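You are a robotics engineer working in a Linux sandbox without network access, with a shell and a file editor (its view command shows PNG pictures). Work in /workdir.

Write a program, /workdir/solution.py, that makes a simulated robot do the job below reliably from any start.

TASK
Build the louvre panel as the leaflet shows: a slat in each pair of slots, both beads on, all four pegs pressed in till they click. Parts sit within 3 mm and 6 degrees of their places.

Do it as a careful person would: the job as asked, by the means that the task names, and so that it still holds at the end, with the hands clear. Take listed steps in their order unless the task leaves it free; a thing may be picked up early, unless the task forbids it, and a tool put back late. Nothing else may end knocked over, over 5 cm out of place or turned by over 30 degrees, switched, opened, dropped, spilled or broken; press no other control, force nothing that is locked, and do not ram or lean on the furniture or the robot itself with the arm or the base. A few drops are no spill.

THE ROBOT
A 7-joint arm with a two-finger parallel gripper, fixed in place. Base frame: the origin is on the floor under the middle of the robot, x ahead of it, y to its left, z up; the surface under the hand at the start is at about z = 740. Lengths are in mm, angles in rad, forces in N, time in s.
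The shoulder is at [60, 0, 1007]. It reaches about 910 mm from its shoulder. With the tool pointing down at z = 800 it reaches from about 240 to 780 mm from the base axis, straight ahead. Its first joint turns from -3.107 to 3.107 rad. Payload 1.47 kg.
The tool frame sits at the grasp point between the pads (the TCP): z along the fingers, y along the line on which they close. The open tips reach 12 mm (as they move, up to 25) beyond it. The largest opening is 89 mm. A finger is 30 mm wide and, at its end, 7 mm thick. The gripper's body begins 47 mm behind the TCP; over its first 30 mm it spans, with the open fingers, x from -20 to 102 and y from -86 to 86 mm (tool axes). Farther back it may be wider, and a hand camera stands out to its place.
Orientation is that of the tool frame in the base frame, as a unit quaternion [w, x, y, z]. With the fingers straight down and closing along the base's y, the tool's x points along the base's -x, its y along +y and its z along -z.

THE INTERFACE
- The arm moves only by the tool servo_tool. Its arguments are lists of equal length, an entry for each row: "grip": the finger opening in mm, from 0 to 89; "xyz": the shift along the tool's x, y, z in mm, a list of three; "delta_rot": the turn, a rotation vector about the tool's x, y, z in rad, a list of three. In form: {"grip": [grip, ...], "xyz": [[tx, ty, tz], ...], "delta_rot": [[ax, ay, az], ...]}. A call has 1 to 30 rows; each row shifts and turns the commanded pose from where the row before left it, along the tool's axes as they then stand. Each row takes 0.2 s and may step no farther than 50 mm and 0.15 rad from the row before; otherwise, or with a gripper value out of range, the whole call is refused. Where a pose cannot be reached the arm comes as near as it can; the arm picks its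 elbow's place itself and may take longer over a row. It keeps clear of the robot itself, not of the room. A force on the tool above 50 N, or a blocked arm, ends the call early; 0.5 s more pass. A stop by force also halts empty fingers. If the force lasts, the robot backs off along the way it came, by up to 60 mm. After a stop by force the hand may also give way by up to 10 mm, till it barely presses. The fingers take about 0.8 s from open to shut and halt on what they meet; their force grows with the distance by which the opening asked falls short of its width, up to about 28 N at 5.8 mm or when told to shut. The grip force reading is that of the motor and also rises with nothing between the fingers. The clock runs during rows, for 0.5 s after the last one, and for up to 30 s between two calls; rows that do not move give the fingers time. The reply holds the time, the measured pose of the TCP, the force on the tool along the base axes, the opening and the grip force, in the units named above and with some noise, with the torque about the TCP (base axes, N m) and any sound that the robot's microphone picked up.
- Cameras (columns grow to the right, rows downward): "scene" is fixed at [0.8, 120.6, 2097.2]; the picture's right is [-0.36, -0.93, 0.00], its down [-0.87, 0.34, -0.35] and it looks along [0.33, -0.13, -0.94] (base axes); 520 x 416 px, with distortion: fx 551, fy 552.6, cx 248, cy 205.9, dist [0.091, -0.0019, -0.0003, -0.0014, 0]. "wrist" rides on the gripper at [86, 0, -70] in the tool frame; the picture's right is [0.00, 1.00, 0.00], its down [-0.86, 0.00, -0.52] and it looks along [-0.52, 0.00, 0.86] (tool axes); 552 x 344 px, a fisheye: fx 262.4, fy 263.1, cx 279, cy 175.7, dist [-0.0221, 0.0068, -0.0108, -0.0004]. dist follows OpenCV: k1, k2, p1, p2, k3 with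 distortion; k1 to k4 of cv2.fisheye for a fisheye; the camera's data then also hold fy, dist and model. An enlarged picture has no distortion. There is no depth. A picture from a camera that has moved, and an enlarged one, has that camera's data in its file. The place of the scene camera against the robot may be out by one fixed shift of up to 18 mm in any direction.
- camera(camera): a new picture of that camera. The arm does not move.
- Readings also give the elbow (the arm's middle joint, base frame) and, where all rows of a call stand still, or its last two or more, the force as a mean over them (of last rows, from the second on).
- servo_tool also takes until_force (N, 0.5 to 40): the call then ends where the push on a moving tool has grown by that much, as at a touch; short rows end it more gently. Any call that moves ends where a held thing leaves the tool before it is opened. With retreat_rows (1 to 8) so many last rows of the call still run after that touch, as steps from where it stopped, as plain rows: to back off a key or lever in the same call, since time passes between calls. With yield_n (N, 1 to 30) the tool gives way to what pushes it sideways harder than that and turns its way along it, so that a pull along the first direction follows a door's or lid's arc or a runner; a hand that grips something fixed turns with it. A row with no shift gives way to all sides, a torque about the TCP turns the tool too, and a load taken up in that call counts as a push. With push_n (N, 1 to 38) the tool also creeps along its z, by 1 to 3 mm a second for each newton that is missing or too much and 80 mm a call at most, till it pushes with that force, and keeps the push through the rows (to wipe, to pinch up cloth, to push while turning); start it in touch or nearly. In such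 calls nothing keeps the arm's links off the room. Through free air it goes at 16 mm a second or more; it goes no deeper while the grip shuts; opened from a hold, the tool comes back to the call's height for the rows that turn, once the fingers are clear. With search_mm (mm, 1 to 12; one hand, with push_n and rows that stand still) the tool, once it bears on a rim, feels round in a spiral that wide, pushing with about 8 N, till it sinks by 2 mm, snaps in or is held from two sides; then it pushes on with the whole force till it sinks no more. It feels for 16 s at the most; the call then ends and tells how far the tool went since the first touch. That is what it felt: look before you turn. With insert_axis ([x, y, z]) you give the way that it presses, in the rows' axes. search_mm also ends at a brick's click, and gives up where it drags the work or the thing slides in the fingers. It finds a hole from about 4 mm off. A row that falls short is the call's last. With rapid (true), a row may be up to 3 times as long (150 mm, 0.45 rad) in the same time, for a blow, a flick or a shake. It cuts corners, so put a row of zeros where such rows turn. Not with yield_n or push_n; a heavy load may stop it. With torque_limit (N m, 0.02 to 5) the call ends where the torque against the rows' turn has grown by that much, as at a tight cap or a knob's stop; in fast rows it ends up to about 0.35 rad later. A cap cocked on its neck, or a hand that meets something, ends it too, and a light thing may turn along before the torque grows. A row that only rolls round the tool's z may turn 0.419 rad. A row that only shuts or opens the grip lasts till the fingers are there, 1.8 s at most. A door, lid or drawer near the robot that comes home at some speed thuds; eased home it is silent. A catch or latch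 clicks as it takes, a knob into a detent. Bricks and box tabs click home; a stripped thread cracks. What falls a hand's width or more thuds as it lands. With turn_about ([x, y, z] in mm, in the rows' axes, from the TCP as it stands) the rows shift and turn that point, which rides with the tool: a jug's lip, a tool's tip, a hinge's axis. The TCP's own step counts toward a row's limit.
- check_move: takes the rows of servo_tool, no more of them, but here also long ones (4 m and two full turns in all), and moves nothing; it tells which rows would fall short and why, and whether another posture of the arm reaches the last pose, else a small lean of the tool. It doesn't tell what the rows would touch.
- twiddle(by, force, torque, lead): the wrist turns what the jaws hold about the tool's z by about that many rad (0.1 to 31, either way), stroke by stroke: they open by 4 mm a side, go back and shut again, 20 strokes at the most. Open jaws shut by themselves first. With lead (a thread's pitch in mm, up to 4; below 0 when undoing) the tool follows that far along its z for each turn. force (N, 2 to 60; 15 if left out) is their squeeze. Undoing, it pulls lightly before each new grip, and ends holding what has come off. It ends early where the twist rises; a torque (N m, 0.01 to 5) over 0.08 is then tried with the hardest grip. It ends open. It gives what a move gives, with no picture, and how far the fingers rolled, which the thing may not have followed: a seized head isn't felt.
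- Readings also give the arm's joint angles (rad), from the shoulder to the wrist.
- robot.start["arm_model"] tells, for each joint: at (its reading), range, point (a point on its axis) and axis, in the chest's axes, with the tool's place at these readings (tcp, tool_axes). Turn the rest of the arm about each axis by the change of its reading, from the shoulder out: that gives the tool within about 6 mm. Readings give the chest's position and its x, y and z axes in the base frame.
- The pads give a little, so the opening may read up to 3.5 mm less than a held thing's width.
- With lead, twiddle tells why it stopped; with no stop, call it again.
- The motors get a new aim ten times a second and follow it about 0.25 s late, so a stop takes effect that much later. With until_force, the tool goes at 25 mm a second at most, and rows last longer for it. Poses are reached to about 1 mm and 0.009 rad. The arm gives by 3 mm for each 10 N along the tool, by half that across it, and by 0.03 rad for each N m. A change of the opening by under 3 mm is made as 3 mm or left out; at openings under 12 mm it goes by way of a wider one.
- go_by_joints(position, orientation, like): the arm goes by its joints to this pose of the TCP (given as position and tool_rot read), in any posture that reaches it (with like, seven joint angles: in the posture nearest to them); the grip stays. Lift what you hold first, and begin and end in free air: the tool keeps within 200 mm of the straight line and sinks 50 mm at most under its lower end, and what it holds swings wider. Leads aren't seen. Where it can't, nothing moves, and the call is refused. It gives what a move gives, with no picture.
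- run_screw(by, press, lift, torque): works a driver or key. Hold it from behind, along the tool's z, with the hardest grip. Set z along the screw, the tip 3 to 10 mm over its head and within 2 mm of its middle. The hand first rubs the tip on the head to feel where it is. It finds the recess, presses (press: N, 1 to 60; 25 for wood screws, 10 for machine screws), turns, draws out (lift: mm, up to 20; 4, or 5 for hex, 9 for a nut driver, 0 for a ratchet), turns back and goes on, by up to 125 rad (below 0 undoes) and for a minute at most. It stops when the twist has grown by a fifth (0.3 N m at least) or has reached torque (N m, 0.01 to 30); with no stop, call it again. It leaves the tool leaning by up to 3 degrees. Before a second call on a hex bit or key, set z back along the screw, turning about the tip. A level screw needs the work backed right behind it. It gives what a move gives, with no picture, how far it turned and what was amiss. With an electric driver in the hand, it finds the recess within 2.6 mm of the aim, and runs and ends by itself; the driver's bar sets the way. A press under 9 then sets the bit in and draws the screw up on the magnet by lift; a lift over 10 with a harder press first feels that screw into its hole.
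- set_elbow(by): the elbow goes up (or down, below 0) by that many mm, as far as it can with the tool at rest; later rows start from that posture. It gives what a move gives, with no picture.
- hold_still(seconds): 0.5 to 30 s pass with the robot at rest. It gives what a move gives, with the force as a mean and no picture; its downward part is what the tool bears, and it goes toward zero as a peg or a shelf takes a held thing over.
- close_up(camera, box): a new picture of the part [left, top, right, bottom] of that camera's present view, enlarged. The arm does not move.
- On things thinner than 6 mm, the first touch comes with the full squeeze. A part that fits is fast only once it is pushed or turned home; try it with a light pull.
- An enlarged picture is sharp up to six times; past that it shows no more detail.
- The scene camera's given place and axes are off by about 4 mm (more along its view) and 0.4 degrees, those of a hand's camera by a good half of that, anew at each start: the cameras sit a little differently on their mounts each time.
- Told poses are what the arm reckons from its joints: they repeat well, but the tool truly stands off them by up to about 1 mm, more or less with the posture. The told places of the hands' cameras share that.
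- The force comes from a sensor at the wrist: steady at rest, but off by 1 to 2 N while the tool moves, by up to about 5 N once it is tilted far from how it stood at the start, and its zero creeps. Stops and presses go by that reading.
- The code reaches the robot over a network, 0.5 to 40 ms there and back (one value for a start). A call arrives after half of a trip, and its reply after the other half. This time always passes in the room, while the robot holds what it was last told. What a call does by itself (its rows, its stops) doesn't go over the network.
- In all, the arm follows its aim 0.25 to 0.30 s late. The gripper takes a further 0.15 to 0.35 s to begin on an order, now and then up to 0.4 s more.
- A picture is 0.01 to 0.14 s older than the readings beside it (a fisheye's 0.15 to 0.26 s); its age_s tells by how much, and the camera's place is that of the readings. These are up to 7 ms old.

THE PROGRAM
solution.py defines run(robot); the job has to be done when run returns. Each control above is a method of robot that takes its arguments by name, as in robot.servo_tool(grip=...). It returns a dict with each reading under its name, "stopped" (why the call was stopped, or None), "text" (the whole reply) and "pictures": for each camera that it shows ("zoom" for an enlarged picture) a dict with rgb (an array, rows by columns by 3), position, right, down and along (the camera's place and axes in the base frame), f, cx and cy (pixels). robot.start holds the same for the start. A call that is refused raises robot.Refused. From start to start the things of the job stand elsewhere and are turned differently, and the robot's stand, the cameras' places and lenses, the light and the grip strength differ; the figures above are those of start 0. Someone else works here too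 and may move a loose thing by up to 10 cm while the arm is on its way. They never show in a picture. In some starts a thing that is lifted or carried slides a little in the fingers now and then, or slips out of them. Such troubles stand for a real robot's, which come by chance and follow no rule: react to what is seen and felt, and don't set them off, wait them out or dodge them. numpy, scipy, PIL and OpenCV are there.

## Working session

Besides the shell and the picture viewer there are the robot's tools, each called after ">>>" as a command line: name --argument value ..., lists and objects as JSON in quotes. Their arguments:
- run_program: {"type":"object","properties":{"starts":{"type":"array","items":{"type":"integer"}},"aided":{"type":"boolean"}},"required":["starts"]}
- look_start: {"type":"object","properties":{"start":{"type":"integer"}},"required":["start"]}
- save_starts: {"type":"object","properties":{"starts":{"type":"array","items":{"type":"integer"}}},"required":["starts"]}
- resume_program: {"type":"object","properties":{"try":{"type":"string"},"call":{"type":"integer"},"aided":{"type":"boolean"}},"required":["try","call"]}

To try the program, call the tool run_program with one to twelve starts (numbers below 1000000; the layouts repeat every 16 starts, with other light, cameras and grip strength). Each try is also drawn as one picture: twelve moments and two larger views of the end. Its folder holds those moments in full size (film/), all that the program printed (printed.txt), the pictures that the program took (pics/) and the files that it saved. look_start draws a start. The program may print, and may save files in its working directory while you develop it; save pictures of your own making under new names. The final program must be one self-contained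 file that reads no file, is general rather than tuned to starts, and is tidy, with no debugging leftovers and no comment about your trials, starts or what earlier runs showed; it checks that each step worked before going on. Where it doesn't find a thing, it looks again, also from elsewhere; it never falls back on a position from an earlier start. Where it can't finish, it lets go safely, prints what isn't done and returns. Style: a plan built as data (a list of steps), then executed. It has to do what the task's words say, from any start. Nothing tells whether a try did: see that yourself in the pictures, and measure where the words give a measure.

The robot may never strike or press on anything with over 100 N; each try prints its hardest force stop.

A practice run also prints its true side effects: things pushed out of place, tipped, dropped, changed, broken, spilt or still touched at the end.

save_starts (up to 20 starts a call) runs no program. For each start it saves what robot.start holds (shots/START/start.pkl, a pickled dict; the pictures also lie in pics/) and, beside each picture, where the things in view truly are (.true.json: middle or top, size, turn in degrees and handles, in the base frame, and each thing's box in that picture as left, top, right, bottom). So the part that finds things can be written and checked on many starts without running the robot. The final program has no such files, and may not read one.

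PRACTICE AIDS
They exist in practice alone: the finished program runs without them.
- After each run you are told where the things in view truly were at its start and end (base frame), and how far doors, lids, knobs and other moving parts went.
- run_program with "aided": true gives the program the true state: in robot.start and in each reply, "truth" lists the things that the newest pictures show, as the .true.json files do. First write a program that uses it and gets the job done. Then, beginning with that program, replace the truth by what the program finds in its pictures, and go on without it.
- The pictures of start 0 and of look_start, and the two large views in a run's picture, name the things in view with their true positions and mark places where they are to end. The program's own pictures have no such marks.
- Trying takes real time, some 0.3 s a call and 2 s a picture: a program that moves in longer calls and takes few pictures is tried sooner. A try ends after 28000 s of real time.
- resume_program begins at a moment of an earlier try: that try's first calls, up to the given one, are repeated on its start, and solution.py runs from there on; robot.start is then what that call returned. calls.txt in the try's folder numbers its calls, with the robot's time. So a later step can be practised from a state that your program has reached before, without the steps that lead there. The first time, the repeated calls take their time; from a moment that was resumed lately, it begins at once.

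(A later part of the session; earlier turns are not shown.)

```bash
cd /workdir && cat runs/008_start8/log.txt | cut -c1-260 | tail -120
```

```text
[0] == survey []
[1] . servo t 1.4 [297.8, 341.9, 1090.1] F [0.3, 0.4, 0.0] w 88.8    
[2] . go_by t 4.5 [387.7, 327.9, 1104.9] F [0.3, 0.1, 0.0] w 88.8    q=[0.757, -0.45, 0.024, 2.293, 0.007, 0.752, -0.007]
[3] . hold_ t 5.5 [387.8, 327.9, 1104.7] F [0.3, 0.1, -0.1] w 88.8   {'mean force': [0.33, 0.1, -0.07]} 
[5] . go_by t 8.3 [523.5, 1.9, 1104.3] F [0.3, 0.4, 0.0] w 88.8    q=[0.003, -0.447, 0.0, 2.29, -0.003, 0.759, 0.003]
[6] . hold_ t 9.3 [523.5, 1.9, 1104.3] F [0.3, 0.5, -0.2] w 88.8   {'mean force': [0.31, 0.47, -0.14]} 
[8] . go_by t 11.7 [388.8, -327.0, 1104.2] F [0.3, 0.4, 0.0] w 88.8    q=[-0.759, -0.449, -0.019, 2.293, -0.016, 0.754, 0.016]
[9] . hold_ t 12.7 [389.1, -326.9, 1104.3] F [0.3, 0.3, -0.1] w 88.8   {'mean force': [0.25, 0.35, -0.02]} 
[11] . go_by t 15.4 [111.4, -560.5, 1104.3] F [0.0, 0.4, 0.0] w 88.8    q=[-1.414, -0.11, -0.061, 1.983, -0.019, 0.726, 0.016]
[12] . hold_ t 16.4 [111.3, -560.5, 1104.3] F [0.0, 0.3, 0.0] w 88.8   {'mean force': [0.01, 0.32, 0.06]} 
[14] . go_by t 18.4 [591.2, -189.8, 1104.8] F [0.5, 0.1, 0.3] w 88.8    q=[-0.368, -0.103, 0.026, 1.97, -0.003, 0.735, 0.007]
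[15] . hold_ t 19.4 [591.7, -192.0, 1104.5] F [0.2, 0.4, 0.0] w 88.8   {'mean force': [0.18, 0.35, -0.06]} 
[17] . go_by t 21.8 [590.2, 190.9, 1104.8] F [0.3, 0.3, 0.1] w 88.8    q=[0.339, -0.106, 0.005, 1.977, 0.009, 0.728, -0.009]
[18] . hold_ t 22.8 [590.2, 191.0, 1104.3] F [0.2, 0.3, 0.2] w 88.8   {'mean force': [0.27, 0.25, 0.06]} 
[20] . go_by t 25.5 [110.0, 561.1, 1104.9] F [0.2, 0.2, -0.1] w 88.8    q=[1.414, -0.11, 0.065, 1.983, 0.017, 0.723, -0.012]
[21] . hold_ t 26.5 [110.1, 561.0, 1104.6] F [0.1, 0.3, -0.3] w 88.8   {'mean force': [0.17, 0.29, -0.18]} 
[22] TROUBLE the frame is not to be seen
[22] == survey []
[23] . servo t 28.1 [109.0, 561.0, 1105.9] F [0.1, 0.1, -0.1] w 88.8    
[24] . go_by t 29.5 [388.2, 327.2, 1104.4] F [0.1, 0.3, -0.2] w 88.8    q=[0.773, -0.449, 0.007, 2.292, 0.019, 0.756, -0.016]
[25] . hold_ t 30.5 [387.2, 327.9, 1104.6] F [0.0, 0.4, -0.3] w 88.8   {'mean force': [0.02, 0.32, -0.23]} 
[27] . go_by t 33.3 [523.6, 1.0, 1104.3] F [0.1, 0.5, 0.0] w 88.8    q=[0.002, -0.449, 0.0, 2.29, 0.002, 0.759, 0.002]
[28] . hold_ t 34.3 [523.6, 1.0, 1104.3] F [0.3, 0.4, 0.0] w 88.8   {'mean force': [0.14, 0.41, -0.04]} 
[30] . go_by t 36.1 [387.6, -327.2, 1104.6] F [0.1, 0.6, -0.1] w 88.8    q=[-0.763, -0.45, -0.019, 2.293, -0.016, 0.756, 0.012]
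[31] . hold_ t 37.1 [388.2, -326.2, 1104.6] F [0.1, 0.4, 0.0] w 88.8   {'mean force': [0.11, 0.48, 0.02]} 
[33] . go_by t 39.0 [107.2, -560.4, 1104.3] F [-0.2, 0.4, 0.2] w 88.8    q=[-1.421, -0.11, -0.066, 1.981, 0.005, 0.728, -0.01]
[34] . hold_ t 40.0 [109.4, -560.3, 1104.5] F [0.1, 0.3, 0.0] w 88.8   {'mean force': [-0.02, 0.28, -0.02]} 
[36] . go_by t 42.0 [589.3, -189.0, 1104.4] F [0.0, 0.8, 0.1] w 88.8    q=[-0.431, -0.112, 0.086, 1.986, 0.009, 0.723, 0.0]
[37] . hold_ t 43.0 [589.7, -191.4, 1104.5] F [0.1, 0.6, 0.1] w 88.8   {'mean force': [0.18, 0.62, 0.03]} 
[39] . go_by t 44.7 [588.5, 194.7, 1104.5] F [-0.1, 0.2, 0.1] w 88.8    q=[0.379, -0.11, -0.023, 1.983, -0.012, 0.723, 0.01]
[40] . hold_ t 45.7 [589.4, 194.0, 1104.5] F [0.1, 0.2, -0.1] w 88.8   {'mean force': [0.12, 0.21, -0.06]} 
[42] . go_by t 48.5 [110.9, 560.7, 1104.3] F [0.0, 0.2, -0.1] w 88.8    q=[1.408, -0.11, 0.068, 1.983, 0.023, 0.723, -0.021]
[43] . hold_ t 49.5 [110.7, 560.8, 1104.1] F [0.0, 0.2, -0.2] w 88.8   {'mean force': [0.1, 0.26, -0.17]} 
[44] TROUBLE the frame is not to be seen
[44] frame False cpu 2.805503799
```

```bash
cd /workdir && cat src/10_geometry.py src/20_parts.py src/30_arm.py
```

```text
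"""Builds the louvre panel: seven slats, two beads, four pegs.

Everything is found with the wrist camera, which is calibrated on the frame's
four holes. Poses are 4 x 4 matrices in the base frame, lengths are in mm.
"""
import functools
import itertools

import cv2
import numpy as np
from scipy.ndimage import gaussian_filter1d
from scipy.optimize import least_squares
from scipy.spatial.transform import Rotation

X, Y, Z = np.eye(3)
DEG = np.pi / 180


class Trouble(Exception):
    """A step did not work out."""


# ---------------------------------------------------------------- geometry

def unit(v):
    return v / np.linalg.norm(v, axis=-1, keepdims=True)


def level(v):
    """The horizontal direction of a vector."""
    return unit(np.array([v[0], v[1], 0.0]))


def heading(v):
    return np.arctan2(v[1], v[0])


def pose(place=(0, 0, 0), axes=np.eye(3)):
    result = np.eye(4)
    result[:3, :3], result[:3, 3] = axes, place
    return result


def pose_yz(place, y, z):
    return pose(place, np.column_stack([np.cross(y, z), y, z]))


def shift(x=0.0, y=0.0, z=0.0):
    return pose((x, y, z))


def turn(axis, angle):
    return pose(axes=Rotation.from_rotvec(axis * angle).as_matrix())


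def nudge(step):
    """The pose of a shift (first three numbers) and a turn (last three)."""
    return pose(step[:3], Rotation.from_rotvec(step[3:]).as_matrix())


def inverse(a):
    return pose(-a[:3, :3].T @ a[:3, 3], a[:3, :3].T)


def step_between(a, b):
    """The step for which a @ nudge(step) is b."""
    change = inverse(a) @ b
    return np.r_[change[:3, 3], Rotation.from_matrix(change[:3, :3]).as_rotvec()]


def apart(a, b):
    """The distance and the angle between two poses."""
    step = step_between(a, b)
    return np.linalg.norm(step[:3]), np.linalg.norm(step[3:])


def moved(a, points):
    return np.asarray(points, float) @ a[:3, :3].T + a[:3, 3]


def corners(xs, ys, zs):
    return np.array(list(itertools.product(xs, ys, zs)), float)


def box_skin(xs, ys, zs, pitch):
    """Points all over the surface of a box."""
    ticks = [np.linspace(a, b, int(np.ceil(abs(b - a) / pitch)) + 1) for a, b in (xs, ys, zs)]
    points = np.stack(np.meshgrid(*ticks), -1).reshape(-1, 3)
    return points[((points == points.min(0)) | (points == points.max(0))).any(1)]


class Box:
    """A solid box, given by its ranges in the axes of a pose."""

    def __init__(self, where, xs, ys, zs):
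        ranges = np.array([xs, ys, zs], float)
        self.into = inverse(where @ pose(ranges.mean(1)))
        self.half = np.ptp(ranges, axis=1) / 2
        self.top = moved(where, corners(*ranges))[:, 2].max()

    def distance(self, points):
        beyond = np.abs(moved(self.into, points)) - self.half
        return np.linalg.norm(np.maximum(beyond, 0), axis=-1) + np.minimum(beyond.max(-1), 0)


# ------------------------------------------------------------------- parts

TABLE_Z = 740.0      # first guess; measured together with the frame
TABLE_TINT = np.array([0.88, 1.0, 1.2])
WIDE_OPEN = 89.0
HOVER = 50.0         # height over a grasp for the last look

# The frame's axes: origin amid its holes on the rebate's floor, x along the
# beads toward the side that the slots lean to, z up.
REBATE_HEIGHT, RIM = 35.0, 4.0
FRAME_HOLES = corners((-100, 100), (-78, 78), (0,))
SLOT_LEAN = 35 * DEG
SLOT_MOUTHS = 10.3 + 36.0 * np.arange(-3, 4)
SLAT_SEAT = 19.4     # from a slot's mouth down to the middle of its slat
BEAD_HOLES = corners((-100, 100), (4.5,), (7,))
BEAD_PLACE = shift(y=73.5, z=7)
PEG_TIP, PEG_HEAD = 32.5, 13.0
PEG_SLOPE = 9 * DEG  # a lying peg rests on its head and its tip
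LEAFLET_LEAN = 27 * DEG


def bevelled(size, bevel):
    half = np.array(size) / 2
    return np.vstack([corners(*[(-h, h) for h in half - bevel * (1 - axis)]) for axis in np.eye(3)])


def turned(profile):
    angles = np.arange(0, 360, 10) * DEG
    return np.array([(r * np.cos(a), r * np.sin(a), z) for z, r in profile for a in angles])


class Part:
    """A kind of thing: its colour, its convex solids and the ways it rests over the table."""

    def __init__(self, name, colour, solids, rests, yaws):
        self.name, self.colour, self.solids, self.rests = name, colour, solids, rests
        self.yaws = np.array(yaws) * DEG
        self.vertices = np.vstack(solids)
        self.ranges = [np.column_stack([solid.min(0), solid.max(0)]) for solid in solids]
        self.skin = np.vstack([box_skin(*ranges, 8) for ranges in self.ranges])
        self.radius = np.linalg.norm(self.vertices, axis=1).max()

    def boxes(self, where):
        return [Box(where, *ranges) for ranges in self.ranges]


SLAT = Part("slat", "pale", [bevelled((139, 7, 35), 1.5)],
            [shift(z=23.5), shift(z=3.5) @ turn(X, 90 * DEG)], range(0, 180, 4))
BEAD = Part("bead", "green", [bevelled((283, 26, 14), 0.5)], [shift(z=7)], range(0, 180, 4))
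PEG = Part("peg", "brown",
           [turned([(-6.5, 5.5), (-4.5, 7.5), (6.5, 7.5)]), turned([(6.5, 3.5), (31, 3.5), (PEG_TIP, 2)])],
           [shift(z=8.4) @ turn(Y, 90 * DEG + PEG_SLOPE)], range(0, 360, 15))
BLOCK = Part("block", "wood", [bevelled((184, 40, 30), 0.5)], [shift(z=15)], range(0, 180, 5))
COMB = Part("rack", "brown",  # the piece of the rack around one slat
            [corners(xs, (-17, 17), (-23.5, -1)) for xs in ((-58, -42), (42, 58))], [], [])
FRAME = Part("frame", "wood",
             [corners(xs, ys, (-REBATE_HEIGHT, RIM)) for xs, ys in (
                 ((-170, -142), (-97, 97)), ((142, 170), (-97, 97)),
                 ((-142, 142), (-97, -60)), ((-142, 142), (60, 97)))],
             [shift(z=REBATE_HEIGHT)], range(0, 180, 4))


def frame_boxes(frame):
    """The frame and the cleats that hold it, as obstacles."""
    low = -REBATE_HEIGHT
    half = [((142, 170), (-97, 97), (low, RIM)), ((-142, 142), (87, 97), (low, RIM)),
            ((-142, 142), (60, 87), (low, 0)),
            ((170, 187), (-31, 31), (low, low + 14)), ((-51, 51), (97, 114), (low, low + 14))]
    return [Box(frame @ turn(Z, yaw), *ranges) for yaw in (0, np.pi) for ranges in half]


def tip_reach(opening):
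    """How far the finger tips stand out beyond the TCP."""
    return np.interp(opening, (0, 20, 45, 65, 89), (24.6, 25.0, 23.4, 19.8, 12.0))


def hand_boxes(opening):
    """The ranges of the hand's pieces in the tool's axes: those of the fingers, those of the body."""
    tip, gap = tip_reach(opening), opening / 2
    finger = [((-15.5, 15.5), (gap, gap + 7), (tip - 40, tip)),
              ((-8, 8), (gap + 7, gap + 14), (tip - 40, tip - 9)),
              ((-15, 15), (gap + 2, gap + 19), (tip - 50, tip - 40)),
              ((-15, 15), (gap + 5, gap + 33), (tip - 57, tip - 50)),
              ((-12, 12), (gap + 5, min(gap + 52, 86)), (tip - 72, tip - 57))]
    fingers = finger + [(xs, (-ys[1], -ys[0]), zs) for xs, ys, zs in finger]
    body = [((-28, 28), (-53, 53), (-80, -47)), ((-37, 37), (-53, 53), (-150, -80)),
            ((70, 108), (-13, 13), (-96, -60)), ((37, 80), (-6, 6), (-125, -85)),
            ((-56, -33), (-15, 15), (-122, -80)), ((-40, 40), (-40, 40), (-290, -150))]
    return fingers, body


@functools.lru_cache(maxsize=None)
def hand_skin(opening):
    fingers, body = hand_boxes(opening)
    return np.vstack([box_skin(*ranges, 6) for ranges in fingers] + [box_skin(*ranges, 18) for ranges in body])


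# --------------------------------------------------------------------- arm

class Kinematics:
    """The arm's joints, from the model that the robot tells."""

    def __init__(self, start):
        model = start["arm_model"]
        chest = pose(start["chest position"], np.transpose(start["chest axes"]))
        self.zero = np.array(model["at"])
        self.low, self.high = np.transpose(model["range"]) + [[0.12], [-0.12]]
        self.low[3] = 0.65  # short of the stretched elbow
        self.points = moved(chest, model["point"])
        self.axes = unit(np.array(model["axis"]) @ chest[:3, :3].T)
        axes = Rotation.from_matrix(np.transpose(model["tool_axes"])).as_matrix()
        self.tool = chest @ pose(model["tcp"], axes)
        self.shoulder = self.points[0]

    def forward(self, joints):
        """The tool's pose, and a point and an axis for each joint."""
        turns = Rotation.from_rotvec(self.axes * (joints - self.zero)[:, None]).as_matrix()
        chain, points, axes = np.eye(4), [], []
        for point, axis, rotation in zip(self.points, self.axes, turns):
            points.append(moved(chain, point))
            axes.append(chain[:3, :3] @ axis)
            chain = chain @ pose(point - rotation @ point, rotation)
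        return chain @ self.tool, np.array(points), np.array(axes)

    def solve(self, goal):
        """Joint angles with the elbow up that reach a pose, or None."""
        wrist = moved(goal, [0, 0, -247]) - self.shoulder
        if np.linalg.norm(wrist) > 720:
            return None
        joints = np.array([heading(wrist), 0, 0, 1.9, 0, 1.24, 0])
        rest = inverse(self.forward(joints)[0]) @ goal
        joints[6] = np.arctan2(rest[1, 0] - rest[0, 1], rest[0, 0] + rest[1, 1])
        ease = np.array([1, 1, 0.1, 1, 0.6, 1, 1])
        for _ in range(50):
            tool, points, axes = self.forward(joints)
            error = (step_between(tool, goal).reshape(2, 3) @ tool[:3, :3].T / [[300], [1]]).ravel()
            if np.linalg.norm(error) < 1e-3:
                return joints
            slope = np.vstack([np.cross(axes, tool[:3, 3] - points).T / 300, axes.T])
            step = ease * (slope.T @ np.linalg.solve(slope * ease @ slope.T + 1e-3 * np.eye(6), error))
            joints = np.clip(joints + step * min(1, 0.3 / np.abs(step).max()), self.low, self.high)
        return None


class Arm:
    """Moves the tool and keeps track of the pose that was last commanded."""

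    def __init__(self, robot):
        self.robot = robot
        self.kinematics = Kinematics(robot.start)
        self.opening = WIDE_OPEN
        self.note(robot.start)
        self.aim = self.at

    def note(self, reply):
        w, x, y, z = reply["tool_rot"]
        self.at = pose(reply["position"], Rotation.from_quat([x, y, z, w]).as_matrix())
        self.joints = np.array(reply["joint angles"])
        self.force = np.array(reply["wrist_force"])
        self.width = reply["width"]
        self.told = reply["text"]
        return not reply["stopped"]

    def line(self, goal, step=20.0, touch=None):
        """Goes straight to a pose; False if it stopped short, as at a touch of that force."""
        distance, angle = apart(self.aim, goal)
        count = max(1, int(np.ceil(max(distance / step, angle / 0.1))))
        whole = step_between(self.aim, goal)
        way = [self.aim @ nudge(whole * i / count) for i in range(count + 1)]
        rows = [step_between(a, b) for a, b in zip(way, way[1:])]
        options = {"until_force": touch} if touch else {}
        for first in range(0, count, 30):
            batch = rows[first:first + 30]
            went = self.note(self.robot.servo_tool(
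                grip=[self.opening] * len(batch), xyz=[row[:3].tolist() for row in batch],
                delta_rot=[row[3:].tolist() for row in batch], **options))
            if not went:
                weighted = whole * np.repeat([1, 100 ** 2], 3)
                share = step_between(way[0], self.at) @ weighted / max(whole @ weighted, 1e-9)
                self.aim = way[0] @ nudge(whole * share)
                if apart(self.aim, self.at)[0] > 3:
                    self.aim = self.at
                return False
        self.aim = goal
        return True

    def swing(self, goal, joints):
        """Goes to a pose by the joints, which also sets the commanded pose anew."""
        x, y, z, w = Rotation.from_matrix(goal[:3, :3]).as_quat().tolist()
        try:
            went = self.note(self.robot.go_by_joints(
                position=goal[:3, 3].tolist(), orientation=[w, x, y, z], like=joints.tolist()))
        except self.robot.Refused:
            return False
        self.aim = goal if went else self.at
        return went

    def grip(self, opening):
        self.opening = float(opening)
        self.line(self.aim)

    def rest(self):
        self.note(self.robot.hold_still(seconds=0.5))
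```

```bash
cd /workdir && cat src/40_vision.py src/50_bench.py
```

```text
# ------------------------------------------------------------------ vision

def ramp(values, zero, one):
    return np.clip((values - zero) / (one - zero), 0, 1)


class View:
    """One enlarged picture of the wrist camera, with its pose and its colour maps."""

    def __init__(self, picture, eye, opening):
        self.told = told_pose(picture)
        self.camera = self.told @ eye.correction
        self.tool = self.told @ inverse(eye.mount)
        self.f, self.centre = picture["f"], np.array([picture["cx"], picture["cy"]])
        self.rgb = (picture["rgb"] * eye.balance / 255).astype(np.float32)
        self.colours = self.sort_colours()
        self.open = self.beside_hand(opening)

    def sort_colours(self):
        soft = cv2.GaussianBlur(self.rgb, (0, 0), 0.8)
        hue, saturation, value = cv2.split(cv2.cvtColor(soft, cv2.COLOR_RGB2HSV))
        hue = (hue + 60) % 360 - 60
        warmth = (soft[..., 0] + 0.01) / (soft[..., 2] + 0.01)
        pale = ramp(warmth, 0.9, 1.0) * ramp(saturation, 0.36, 0.26) * ramp(value, 0.18, 0.28)
        return {
            "wood": ramp(abs(hue - 37), 14, 10) * ramp(saturation, 0.28, 0.38) * ramp(value, 0.1, 0.16),
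            "green": ramp(abs(hue - 155), 40, 28) * ramp(saturation, 0.14, 0.26) * ramp(value, 0.05, 0.1),
            "brown": ramp(abs(hue + 2), 30, 25) * ramp(saturation, 0.18, 0.36) * ramp(value, 0.03, 0.06),
            "pale": cv2.morphologyEx(pale, cv2.MORPH_OPEN, np.ones((3, 3))),
            "table": ramp(abs(hue - 220), 35, 22) * ramp(saturation, 0.05, 0.12)}

    def beside_hand(self, opening):
        """A map of the pixels that the hand does not cover."""
        fingers, body = hand_boxes(opening)
        mask = np.ones(self.rgb.shape[:2], np.float32)
        for ranges in fingers + body[:1]:
            grown = np.array(ranges) + [-0.4, 0.4]
            cv2.fillConvexPoly(mask, self.hull(moved(self.tool, corners(*grown))).astype(np.int32), 0)
        return mask

    def pixels(self, points, camera=None):
        local = moved(inverse(self.camera if camera is None else camera), points)
        return self.centre + self.f * local[..., :2] / np.maximum(local[..., 2:], 5)

    def hull(self, points):
        return cv2.convexHull(self.pixels(points).astype(np.float32))

    def grain(self, points):
        """The size of a pixel at these points."""
        return np.maximum(moved(inverse(self.camera), points)[..., 2], 5) / self.f

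    @staticmethod
    def read(image, pixels):
        flat = np.clip(pixels, -1e4, 1e4).astype(np.float32).reshape(-1, pixels.shape[-2], 2)
        values = cv2.remap(image, flat, None, cv2.INTER_LINEAR)
        return values.reshape(pixels.shape[:-1] + image.shape[2:])

    def colour_at(self, colour, points):
        """How much of a colour shows at these points; a half where they are out of sight."""
        return 0.5 + self.read((self.colours[colour] - 0.5) * self.open, self.pixels(points))

    def sees(self, points):
        return self.read(self.open, self.pixels(points)) > 0.99


def told_pose(picture):
    axes = np.column_stack([picture["right"], picture["down"], picture["along"]])
    return pose(picture["position"], Rotation.from_matrix(axes).as_matrix())


def footprint(part, rest, grain):
    """A filter that answers with one where a thing's colour fills its outline and ends there."""
    half = int((part.radius + 14) / grain)
    inside = np.zeros((2 * half + 1, 2 * half + 1), np.uint8)
    for solid in part.solids:
        outline = cv2.convexHull((moved(rest, solid)[:, :2] / grain + half).astype(np.float32))
        cv2.fillConvexPoly(inside, np.round(outline * 16).astype(np.int32), 1, shift=4)
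    away = cv2.distanceTransform(1 - inside, cv2.DIST_L2, 3) * grain
    around = (away > 3) & (away < 12)
    return (inside / inside.sum() - around / around.sum()).astype(np.float32)


def unexplained(view, colour, known):
    """A view's map of a colour, but only on the table and beside the known solids."""
    blue = cv2.erode((view.colours["table"] * view.open > 0.8).astype(np.uint8), np.ones((15, 15)))
    mask = np.zeros(blue.shape, np.float32)
    if blue.any():
        top = cv2.convexHull(cv2.findNonZero(blue))
        cv2.fillConvexPoly(mask, top, 1)
        cv2.polylines(mask, [top], True, 1, 11)
    for solid in known:
        cv2.fillConvexPoly(mask, np.clip(view.hull(solid), -2e4, 2e4).astype(np.int32), 0)
    return view.colours[colour] * mask


def spot(view, part, middle, reach, known=(), grain=2.0):
    """Rough poses where a view may show a part around a point of the table, with scores, the best first."""
    ticks = np.arange(-reach, reach, grain)
    grid = np.stack(np.meshgrid(ticks, ticks, 0.0), -1)[:, :, 0] + middle
    colour = (unexplained(view, part.colour, known) - 0.5) * view.open
    found = []
    for rest in part.rests:
        heights = moved(rest, part.vertices)[:, 2]
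        shown = view.read(colour, view.pixels(grid + Z * (0.7 * heights.max() + 0.3 * heights.min())))
        if shown.max() < 0.3:
            continue
        best, best_yaw = np.zeros(shown.shape, np.float32), np.zeros(shown.shape)
        for yaw in part.yaws:
            score = cv2.filter2D(shown, -1, footprint(part, turn(Z, yaw) @ rest, grain),
                                 borderType=cv2.BORDER_CONSTANT)
            best_yaw[score > best] = yaw
            best = np.maximum(best, score)
        for _ in range(10):
            peak = np.unravel_index(best.argmax(), best.shape)
            if best[peak] < 0.35:
                break
            where = pose(grid[peak]) @ turn(Z, best_yaw[peak]) @ rest
            found.append((float(best[peak]), where))
            outline = cv2.convexHull(((moved(where, part.vertices) - grid[0, 0])[:, :2] / grain).astype(np.int32))
            cv2.fillConvexPoly(best, outline, 0)
            cv2.polylines(best, [outline], True, 0, int(20 / grain))
    return sorted(found, key=lambda entry: -entry[0])


def outline_of(view, part, where):
    """Points of a part on its outline in a view, and the outward normals there."""
    hulls = [view.hull(moved(where, solid)) for solid in part.solids]
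    points, normals = [], []
    for index, solid in enumerate(part.solids):
        pixels = view.pixels(moved(where, solid))
        order = cv2.convexHull(pixels.astype(np.float32), returnPoints=False)[:, 0]
        ring = solid[np.r_[order, order[0]]]
        sides = np.diff(pixels[np.r_[order, order[0]]], axis=0)
        lengths = np.linalg.norm(sides, axis=1) * view.grain(moved(where, ring[:-1]))
        along = np.r_[0, np.cumsum(np.minimum(lengths, 12 + lengths / 6))]
        marks = np.arange(0.3, along[-1], 0.6)
        here = np.column_stack([np.interp(marks, along, ring[:, k]) for k in range(3)])
        outward = unit(sides[np.searchsorted(along, marks) - 1] @ [[0, -1], [1, 0]])
        others = hulls[:index] + hulls[index + 1:]
        bare = [all(cv2.pointPolygonTest(hull, pixel.tolist(), True) < -3 for hull in others)
                for pixel in view.pixels(moved(where, here))]
        points.append(here[bare])
        normals.append(outward[bare])
    return np.vstack(points), np.vstack(normals)


def find_edges(view, part, where, reach):
    """Looks across a part's outline for the places where its colour ends.

    Gives the outline's points, normals and edge pixels, and which of them are in sight and were found.
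    """
    points, normals = outline_of(view, part, where)
    pixels, grain = view.pixels(moved(where, points)), view.grain(moved(where, points))
    span = np.clip(reach / grain, 2.5, 60)[:, None]
    offsets = np.arange(-span.max() - 5, span.max() + 5, 0.25)
    across = pixels[:, None] + offsets[:, None] * normals[:, None]
    in_sight = gaussian_filter1d(view.read(view.open, across), 4, axis=1) > 0.98
    fall = -25 * gaussian_filter1d(view.read(view.colours[part.colour], across), 10, axis=1, order=1)
    contrast = np.linalg.norm(gaussian_filter1d(view.read(view.rgb, across), 4, axis=1, order=1), axis=2)
    nearness = np.clip(1.5 - np.abs(offsets) / span, 0, 1) * (np.abs(offsets) <= span)
    rough = (fall * nearness * in_sight).argmax(1)
    exact = (contrast * (np.abs(offsets - offsets[rough][:, None]) <= 2)).argmax(1)
    rows = np.arange(len(points))
    found = (fall[rows, rough] > 0.3) & in_sight[rows, exact] & (nearness[rows, rough] > 0)
    return points, normals, across[rows, exact], view.sees(moved(where, points)) | found, found


def fit(views, part, guess, axes, slack, reaches=(8, 4, 2, 1)):
    """Fits a part's outline to views. It may shift and turn along the given axes by about the slack.

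    Gives the pose, the share of the outline in sight that agrees with it, and the share in sight.
    """
    pivot = pose(guess[:3, 3], axes)
    slack, step = np.array(slack, float), np.zeros(6)

    def placed(step):
        return pivot @ nudge(step * slack) @ inverse(pivot) @ guess

    def misses(step, edges):
        where, parts = placed(step), []
        for view, (points, normals, targets, _, found) in zip(views, edges):
            here = moved(where, points[found])
            parts.append(((view.pixels(here) - targets[found]) * normals[found]).sum(1) * view.grain(here))
        return np.concatenate(parts)

    for reach in reaches:
        edges = [find_edges(view, part, placed(step), reach) for view in views]
        scale = reach / 4

        def cost(step):
            miss = misses(step, edges) / scale
            return np.r_[np.sign(miss) * np.sqrt(np.log1p(miss ** 2)), step]

        step = least_squares(cost, step, max_nfev=12).x
    grain = np.mean([view.grain(guess[:3, 3]) for view in views])
    agreeing = (np.abs(misses(step, edges)) < 0.45 + 0.7 * grain).sum()
    in_sight = np.concatenate([edge[3] for edge in edges])
    return placed(step), agreeing / max(in_sight.sum(), 20), in_sight.mean()


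def find_hole(view, where, reach):
    """The middle of a peg hole near a pose, in the plane of that pose, or None."""
    light = view.rgb.max(2)
    ticks = np.arange(-reach - 7, reach + 7.1, 0.25)
    grid = np.stack(np.meshgrid(ticks, ticks, 0.0), -1)[:, :, 0]
    pixels = view.pixels(moved(where, grid))
    away = np.hypot(*np.mgrid[-26:27, -26:27]) / 4
    disc, ring = [(mask / mask.sum()).astype(np.float32) for mask in (away < 3.8, (away > 4.6) & (away < 6.5))]
    patch, in_sight = view.read(light, pixels), view.read(view.open, pixels)
    darkness = 1 - cv2.filter2D(patch, -1, disc) / (cv2.filter2D(patch, -1, ring) + 1e-3)
    darkness *= (cv2.filter2D(in_sight, -1, ring) > 0.99) & (np.abs(grid).max(2) <= reach)
    if darkness.max() < 0.3:
        return None
    middle = grid[np.unravel_index(darkness.argmax(), darkness.shape)]
    spokes, radii = turned([(0, 1)]), np.arange(2, 6.5, 0.05)
    terms = spokes + Z
    for _ in range(2):
        rays = view.read(light, view.pixels(moved(where, middle + spokes[:, None] * radii[:, None])))
        rim = radii[gaussian_filter1d(rays, 5, axis=1, order=1).argmax(1)]
        circle = least_squares(lambda c: terms @ c - rim, [0, 0, 4], loss="cauchy", f_scale=0.15)
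        middle = middle + circle.x * [1, 1, 0]
    if not 3.5 < circle.x[2] < 4.9 or np.median(np.abs(circle.fun)) > 0.25:
        return None
    return moved(where, middle)


def find_leaflet(views, frame):
    """The pose of the middle of the leaflet's lower edge, y pointing behind it; or None."""
    lean = turn(X, -LEAFLET_LEAN)
    along, up = np.linspace(-200, 200, 11), (30, 80, 130, 180)
    inside = moved(lean, np.vstack([corners(along, (0,), (6, 16)), corners((-203, 203), (0,), up)]))
    outside = np.vstack([corners(along, (-6, -16), (0,)), moved(lean, corners((-222, 222), (0,), up))])
    best, best_score = frame @ shift(z=-REBATE_HEIGHT), 0
    for reach, pitch, yaws in ((560, 14, np.arange(0, 360, 5)), (14, 2, np.arange(-5, 6))):
        ticks, start = np.arange(-reach, reach + 1, pitch), best
        offsets = corners(ticks, ticks, (0,))[:, None]
        for yaw in yaws:
            where = start @ turn(Z, yaw * DEG)
            score = sum(view.colour_at("pale", moved(where, inside) + offsets).mean(1)
                        - view.colour_at("table", moved(where, inside) + offsets).mean(1)
                        + view.colour_at("table", moved(where, outside) + offsets).mean(1) * 2 - 1
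                        for view in views) / 2
            if score.max() > best_score:
                best, best_score = pose(offsets[score.argmax(), 0]) @ where, score.max()
    return best if best_score > 0.5 else None


# ----------------------------------------------- what is known of the table

class Eye:
    """The wrist camera: how it sits on the hand, and its colour cast."""

    WIDE = (79, 76, 479, 276)
    MEDIUM = (129, 86, 429, 246)

    def __init__(self, robot, arm):
        self.robot, self.arm = robot, arm
        self.lens = robot.start["pictures"]["wrist"]
        self.mount = inverse(arm.at) @ told_pose(self.lens)
        self.correction, self.balance, self.count = np.eye(4), np.ones(3), 1

    def picture(self, box):
        self.arm.rest()
        picture = self.robot.close_up(camera="wrist", box=[int(edge) for edge in box])["pictures"]["zoom"]
        self.count += 1
        mount = inverse(self.arm.at) @ told_pose(picture)
        self.mount = self.mount @ nudge(step_between(self.mount, mount) / self.count)
        return picture

    def view(self, box):
        return View(self.picture(box), self, self.arm.width)

    def view_of(self, points):
        """A view that is enlarged to hold these points, as far as the camera sees them."""
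        local = moved(inverse(self.arm.at @ self.mount @ self.correction), points)
        off_axis = np.arccos(unit(local)[:, 2:])
        pixels = unit(local[:, :2]) * off_axis * self.lens["f"] + [self.lens["cx"], self.lens["cy"]]
        low = np.clip(pixels.min(0) - 20, [90, 0], [400, 270])
        high = np.clip(pixels.max(0) + 20, low + 60, [470, 340])
        return self.view([*low, *high])

    def tool_for(self, target, yaw, pitch, distance):
        """The tool's pose for looking at a point; the pitch is that of the view from straight down."""
        camera = pose(target) @ turn(Z, yaw) @ turn(Y, -pitch) @ pose_yz(Z * distance, -X, -Z)
        return camera @ inverse(self.mount)


class Thing:
    """A part at a pose. The grade tells how well it was seen."""

    def __init__(self, part, where, grade=1.0):
        self.part, self.where, self.grade = part, where, grade
        self.place = moved(where, part.vertices).mean(0)
        self.sure = grade > 0.5

    def solids(self, margin=0.0):
        return [moved(self.where, corners(*(ranges + [-margin, margin]))) for ranges in self.part.ranges]

    def core(self):
        """Points along the thing's middle line."""
        low, high = self.part.vertices.min(0), self.part.vertices.max(0)
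        along = np.eye(3)[(high - low).argmax()]
        return moved(self.where, np.linspace((low + 3) * along, (high - 3) * along, 15))

    def overlaps(self, other):
        return min(box.distance(other.core()).min() for box in self.part.boxes(self.where)) < 0


def measure(view, part, guess, axes, slack, reaches=(8, 4, 2, 1)):
    """A part as a view shows it near a guess. A bead's holes tell how far along it lies."""
    where, agreeing, in_sight = fit([view], part, guess, axes, slack, reaches)
    if part is BEAD:
        holes = [(place, find_hole(view, where @ pose(place), 25)) for place in BEAD_HOLES]
        holes = [(place, hole) for place, hole in holes if hole is not None]
        if not holes:
            return Thing(part, where, 0.3 * agreeing)
        place, hole = min(holes, key=lambda pair: np.linalg.norm(pair[1] - view.camera[:3, 3]))
        along, across, _ = moved(inverse(where), hole)
        where = where @ shift(x=along - place[0]) @ turn(Z, np.pi * (across < 0))
    return Thing(part, where, agreeing * min(1, in_sight / 0.25))


class Bench:
    """The table with all that is known to be on it."""

    def __init__(self):
        self.table_z = TABLE_Z
        self.frame = self.leaflet = None
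        self.loose, self.combs, self.built = [], [], {}

    def on_table(self, point):
        return np.array([point[0], point[1], self.table_z])

    def obstacles(self, without=None):
        boxes = [Box(shift(z=self.table_z), (-2000, 2000), (-2000, 2000), (-500, 0))]
        if self.frame is not None:
            boxes += frame_boxes(self.frame)
        if self.leaflet is not None:
            boxes.append(Box(self.leaflet @ turn(X, -LEAFLET_LEAN), (-225, 225), (-8, 170), (0, 305)))
        for thing in self.loose + self.combs + list(self.built.values()):
            if thing.sure and thing is not without:
                boxes += thing.part.boxes(thing.where)
        return boxes

    def lookalikes(self, part):
        """Known solids that show in a part's colour."""
        solids = [solid for thing in self.built.values() if thing.part is part for solid in thing.solids(2)]
        if self.leaflet is not None:
            sheet = moved(turn(X, -LEAFLET_LEAN), corners((-222, 222), (-6,), (-6, 310)))
            solids.append(moved(self.leaflet, np.vstack([sheet, corners((-222, 222), (205,), (0,))])))
        if part is BLOCK:
            solids += Thing(FRAME, self.frame).solids(4)
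        if part is PEG:
            solids += [moved(inverse(box.into), corners(*np.outer(box.half + 1, (-1, 1))))
                       for box in frame_boxes(self.frame) if box.half[2] < 10]
            solids += [solid for comb in self.combs for solid in comb.solids(2)]
        return solids

    def take_stock(self, view, middle, reach):
        """Brings the list of loose things up to date around a point; gives those that the view shows."""
        self.loose = [thing for thing in self.loose
                      if view.colour_at("table", thing.core()).mean() < 0.65]
        seen = []
        for part in (BLOCK, SLAT, BEAD, PEG):
            things = [measure(view, part, where, np.eye(3), (10, 10, 0, 0, 0, 0.3))
                      for _, where in spot(view, part, self.on_table(middle), reach, self.lookalikes(part))]
            for thing in sorted(things, key=lambda thing: -thing.grade):
                thing.sure = thing.grade > 0.62 and view.sees(thing.core()).mean() > 0.7
                if not any(other.part is part and other.overlaps(thing) for other in seen):
                    seen.append(thing)
                    self.enter(thing)
        return seen

    def enter(self, thing):
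        same = [old for old in self.loose if old.part is thing.part and old.overlaps(thing)]
        if thing.sure or not any(old.sure for old in same):
            self.loose = [old for old in self.loose if old not in same] + [thing]
        if thing.sure and thing.part is SLAT and abs(thing.where[2, 2]) > 0.9:
            self.combs = [comb for comb in self.combs if apart(comb.where, thing.where)[0] > 16]
            self.combs.append(Thing(COMB, thing.where))

    def forget(self, thing):
        self.loose = [other for other in self.loose if other is not thing]
```

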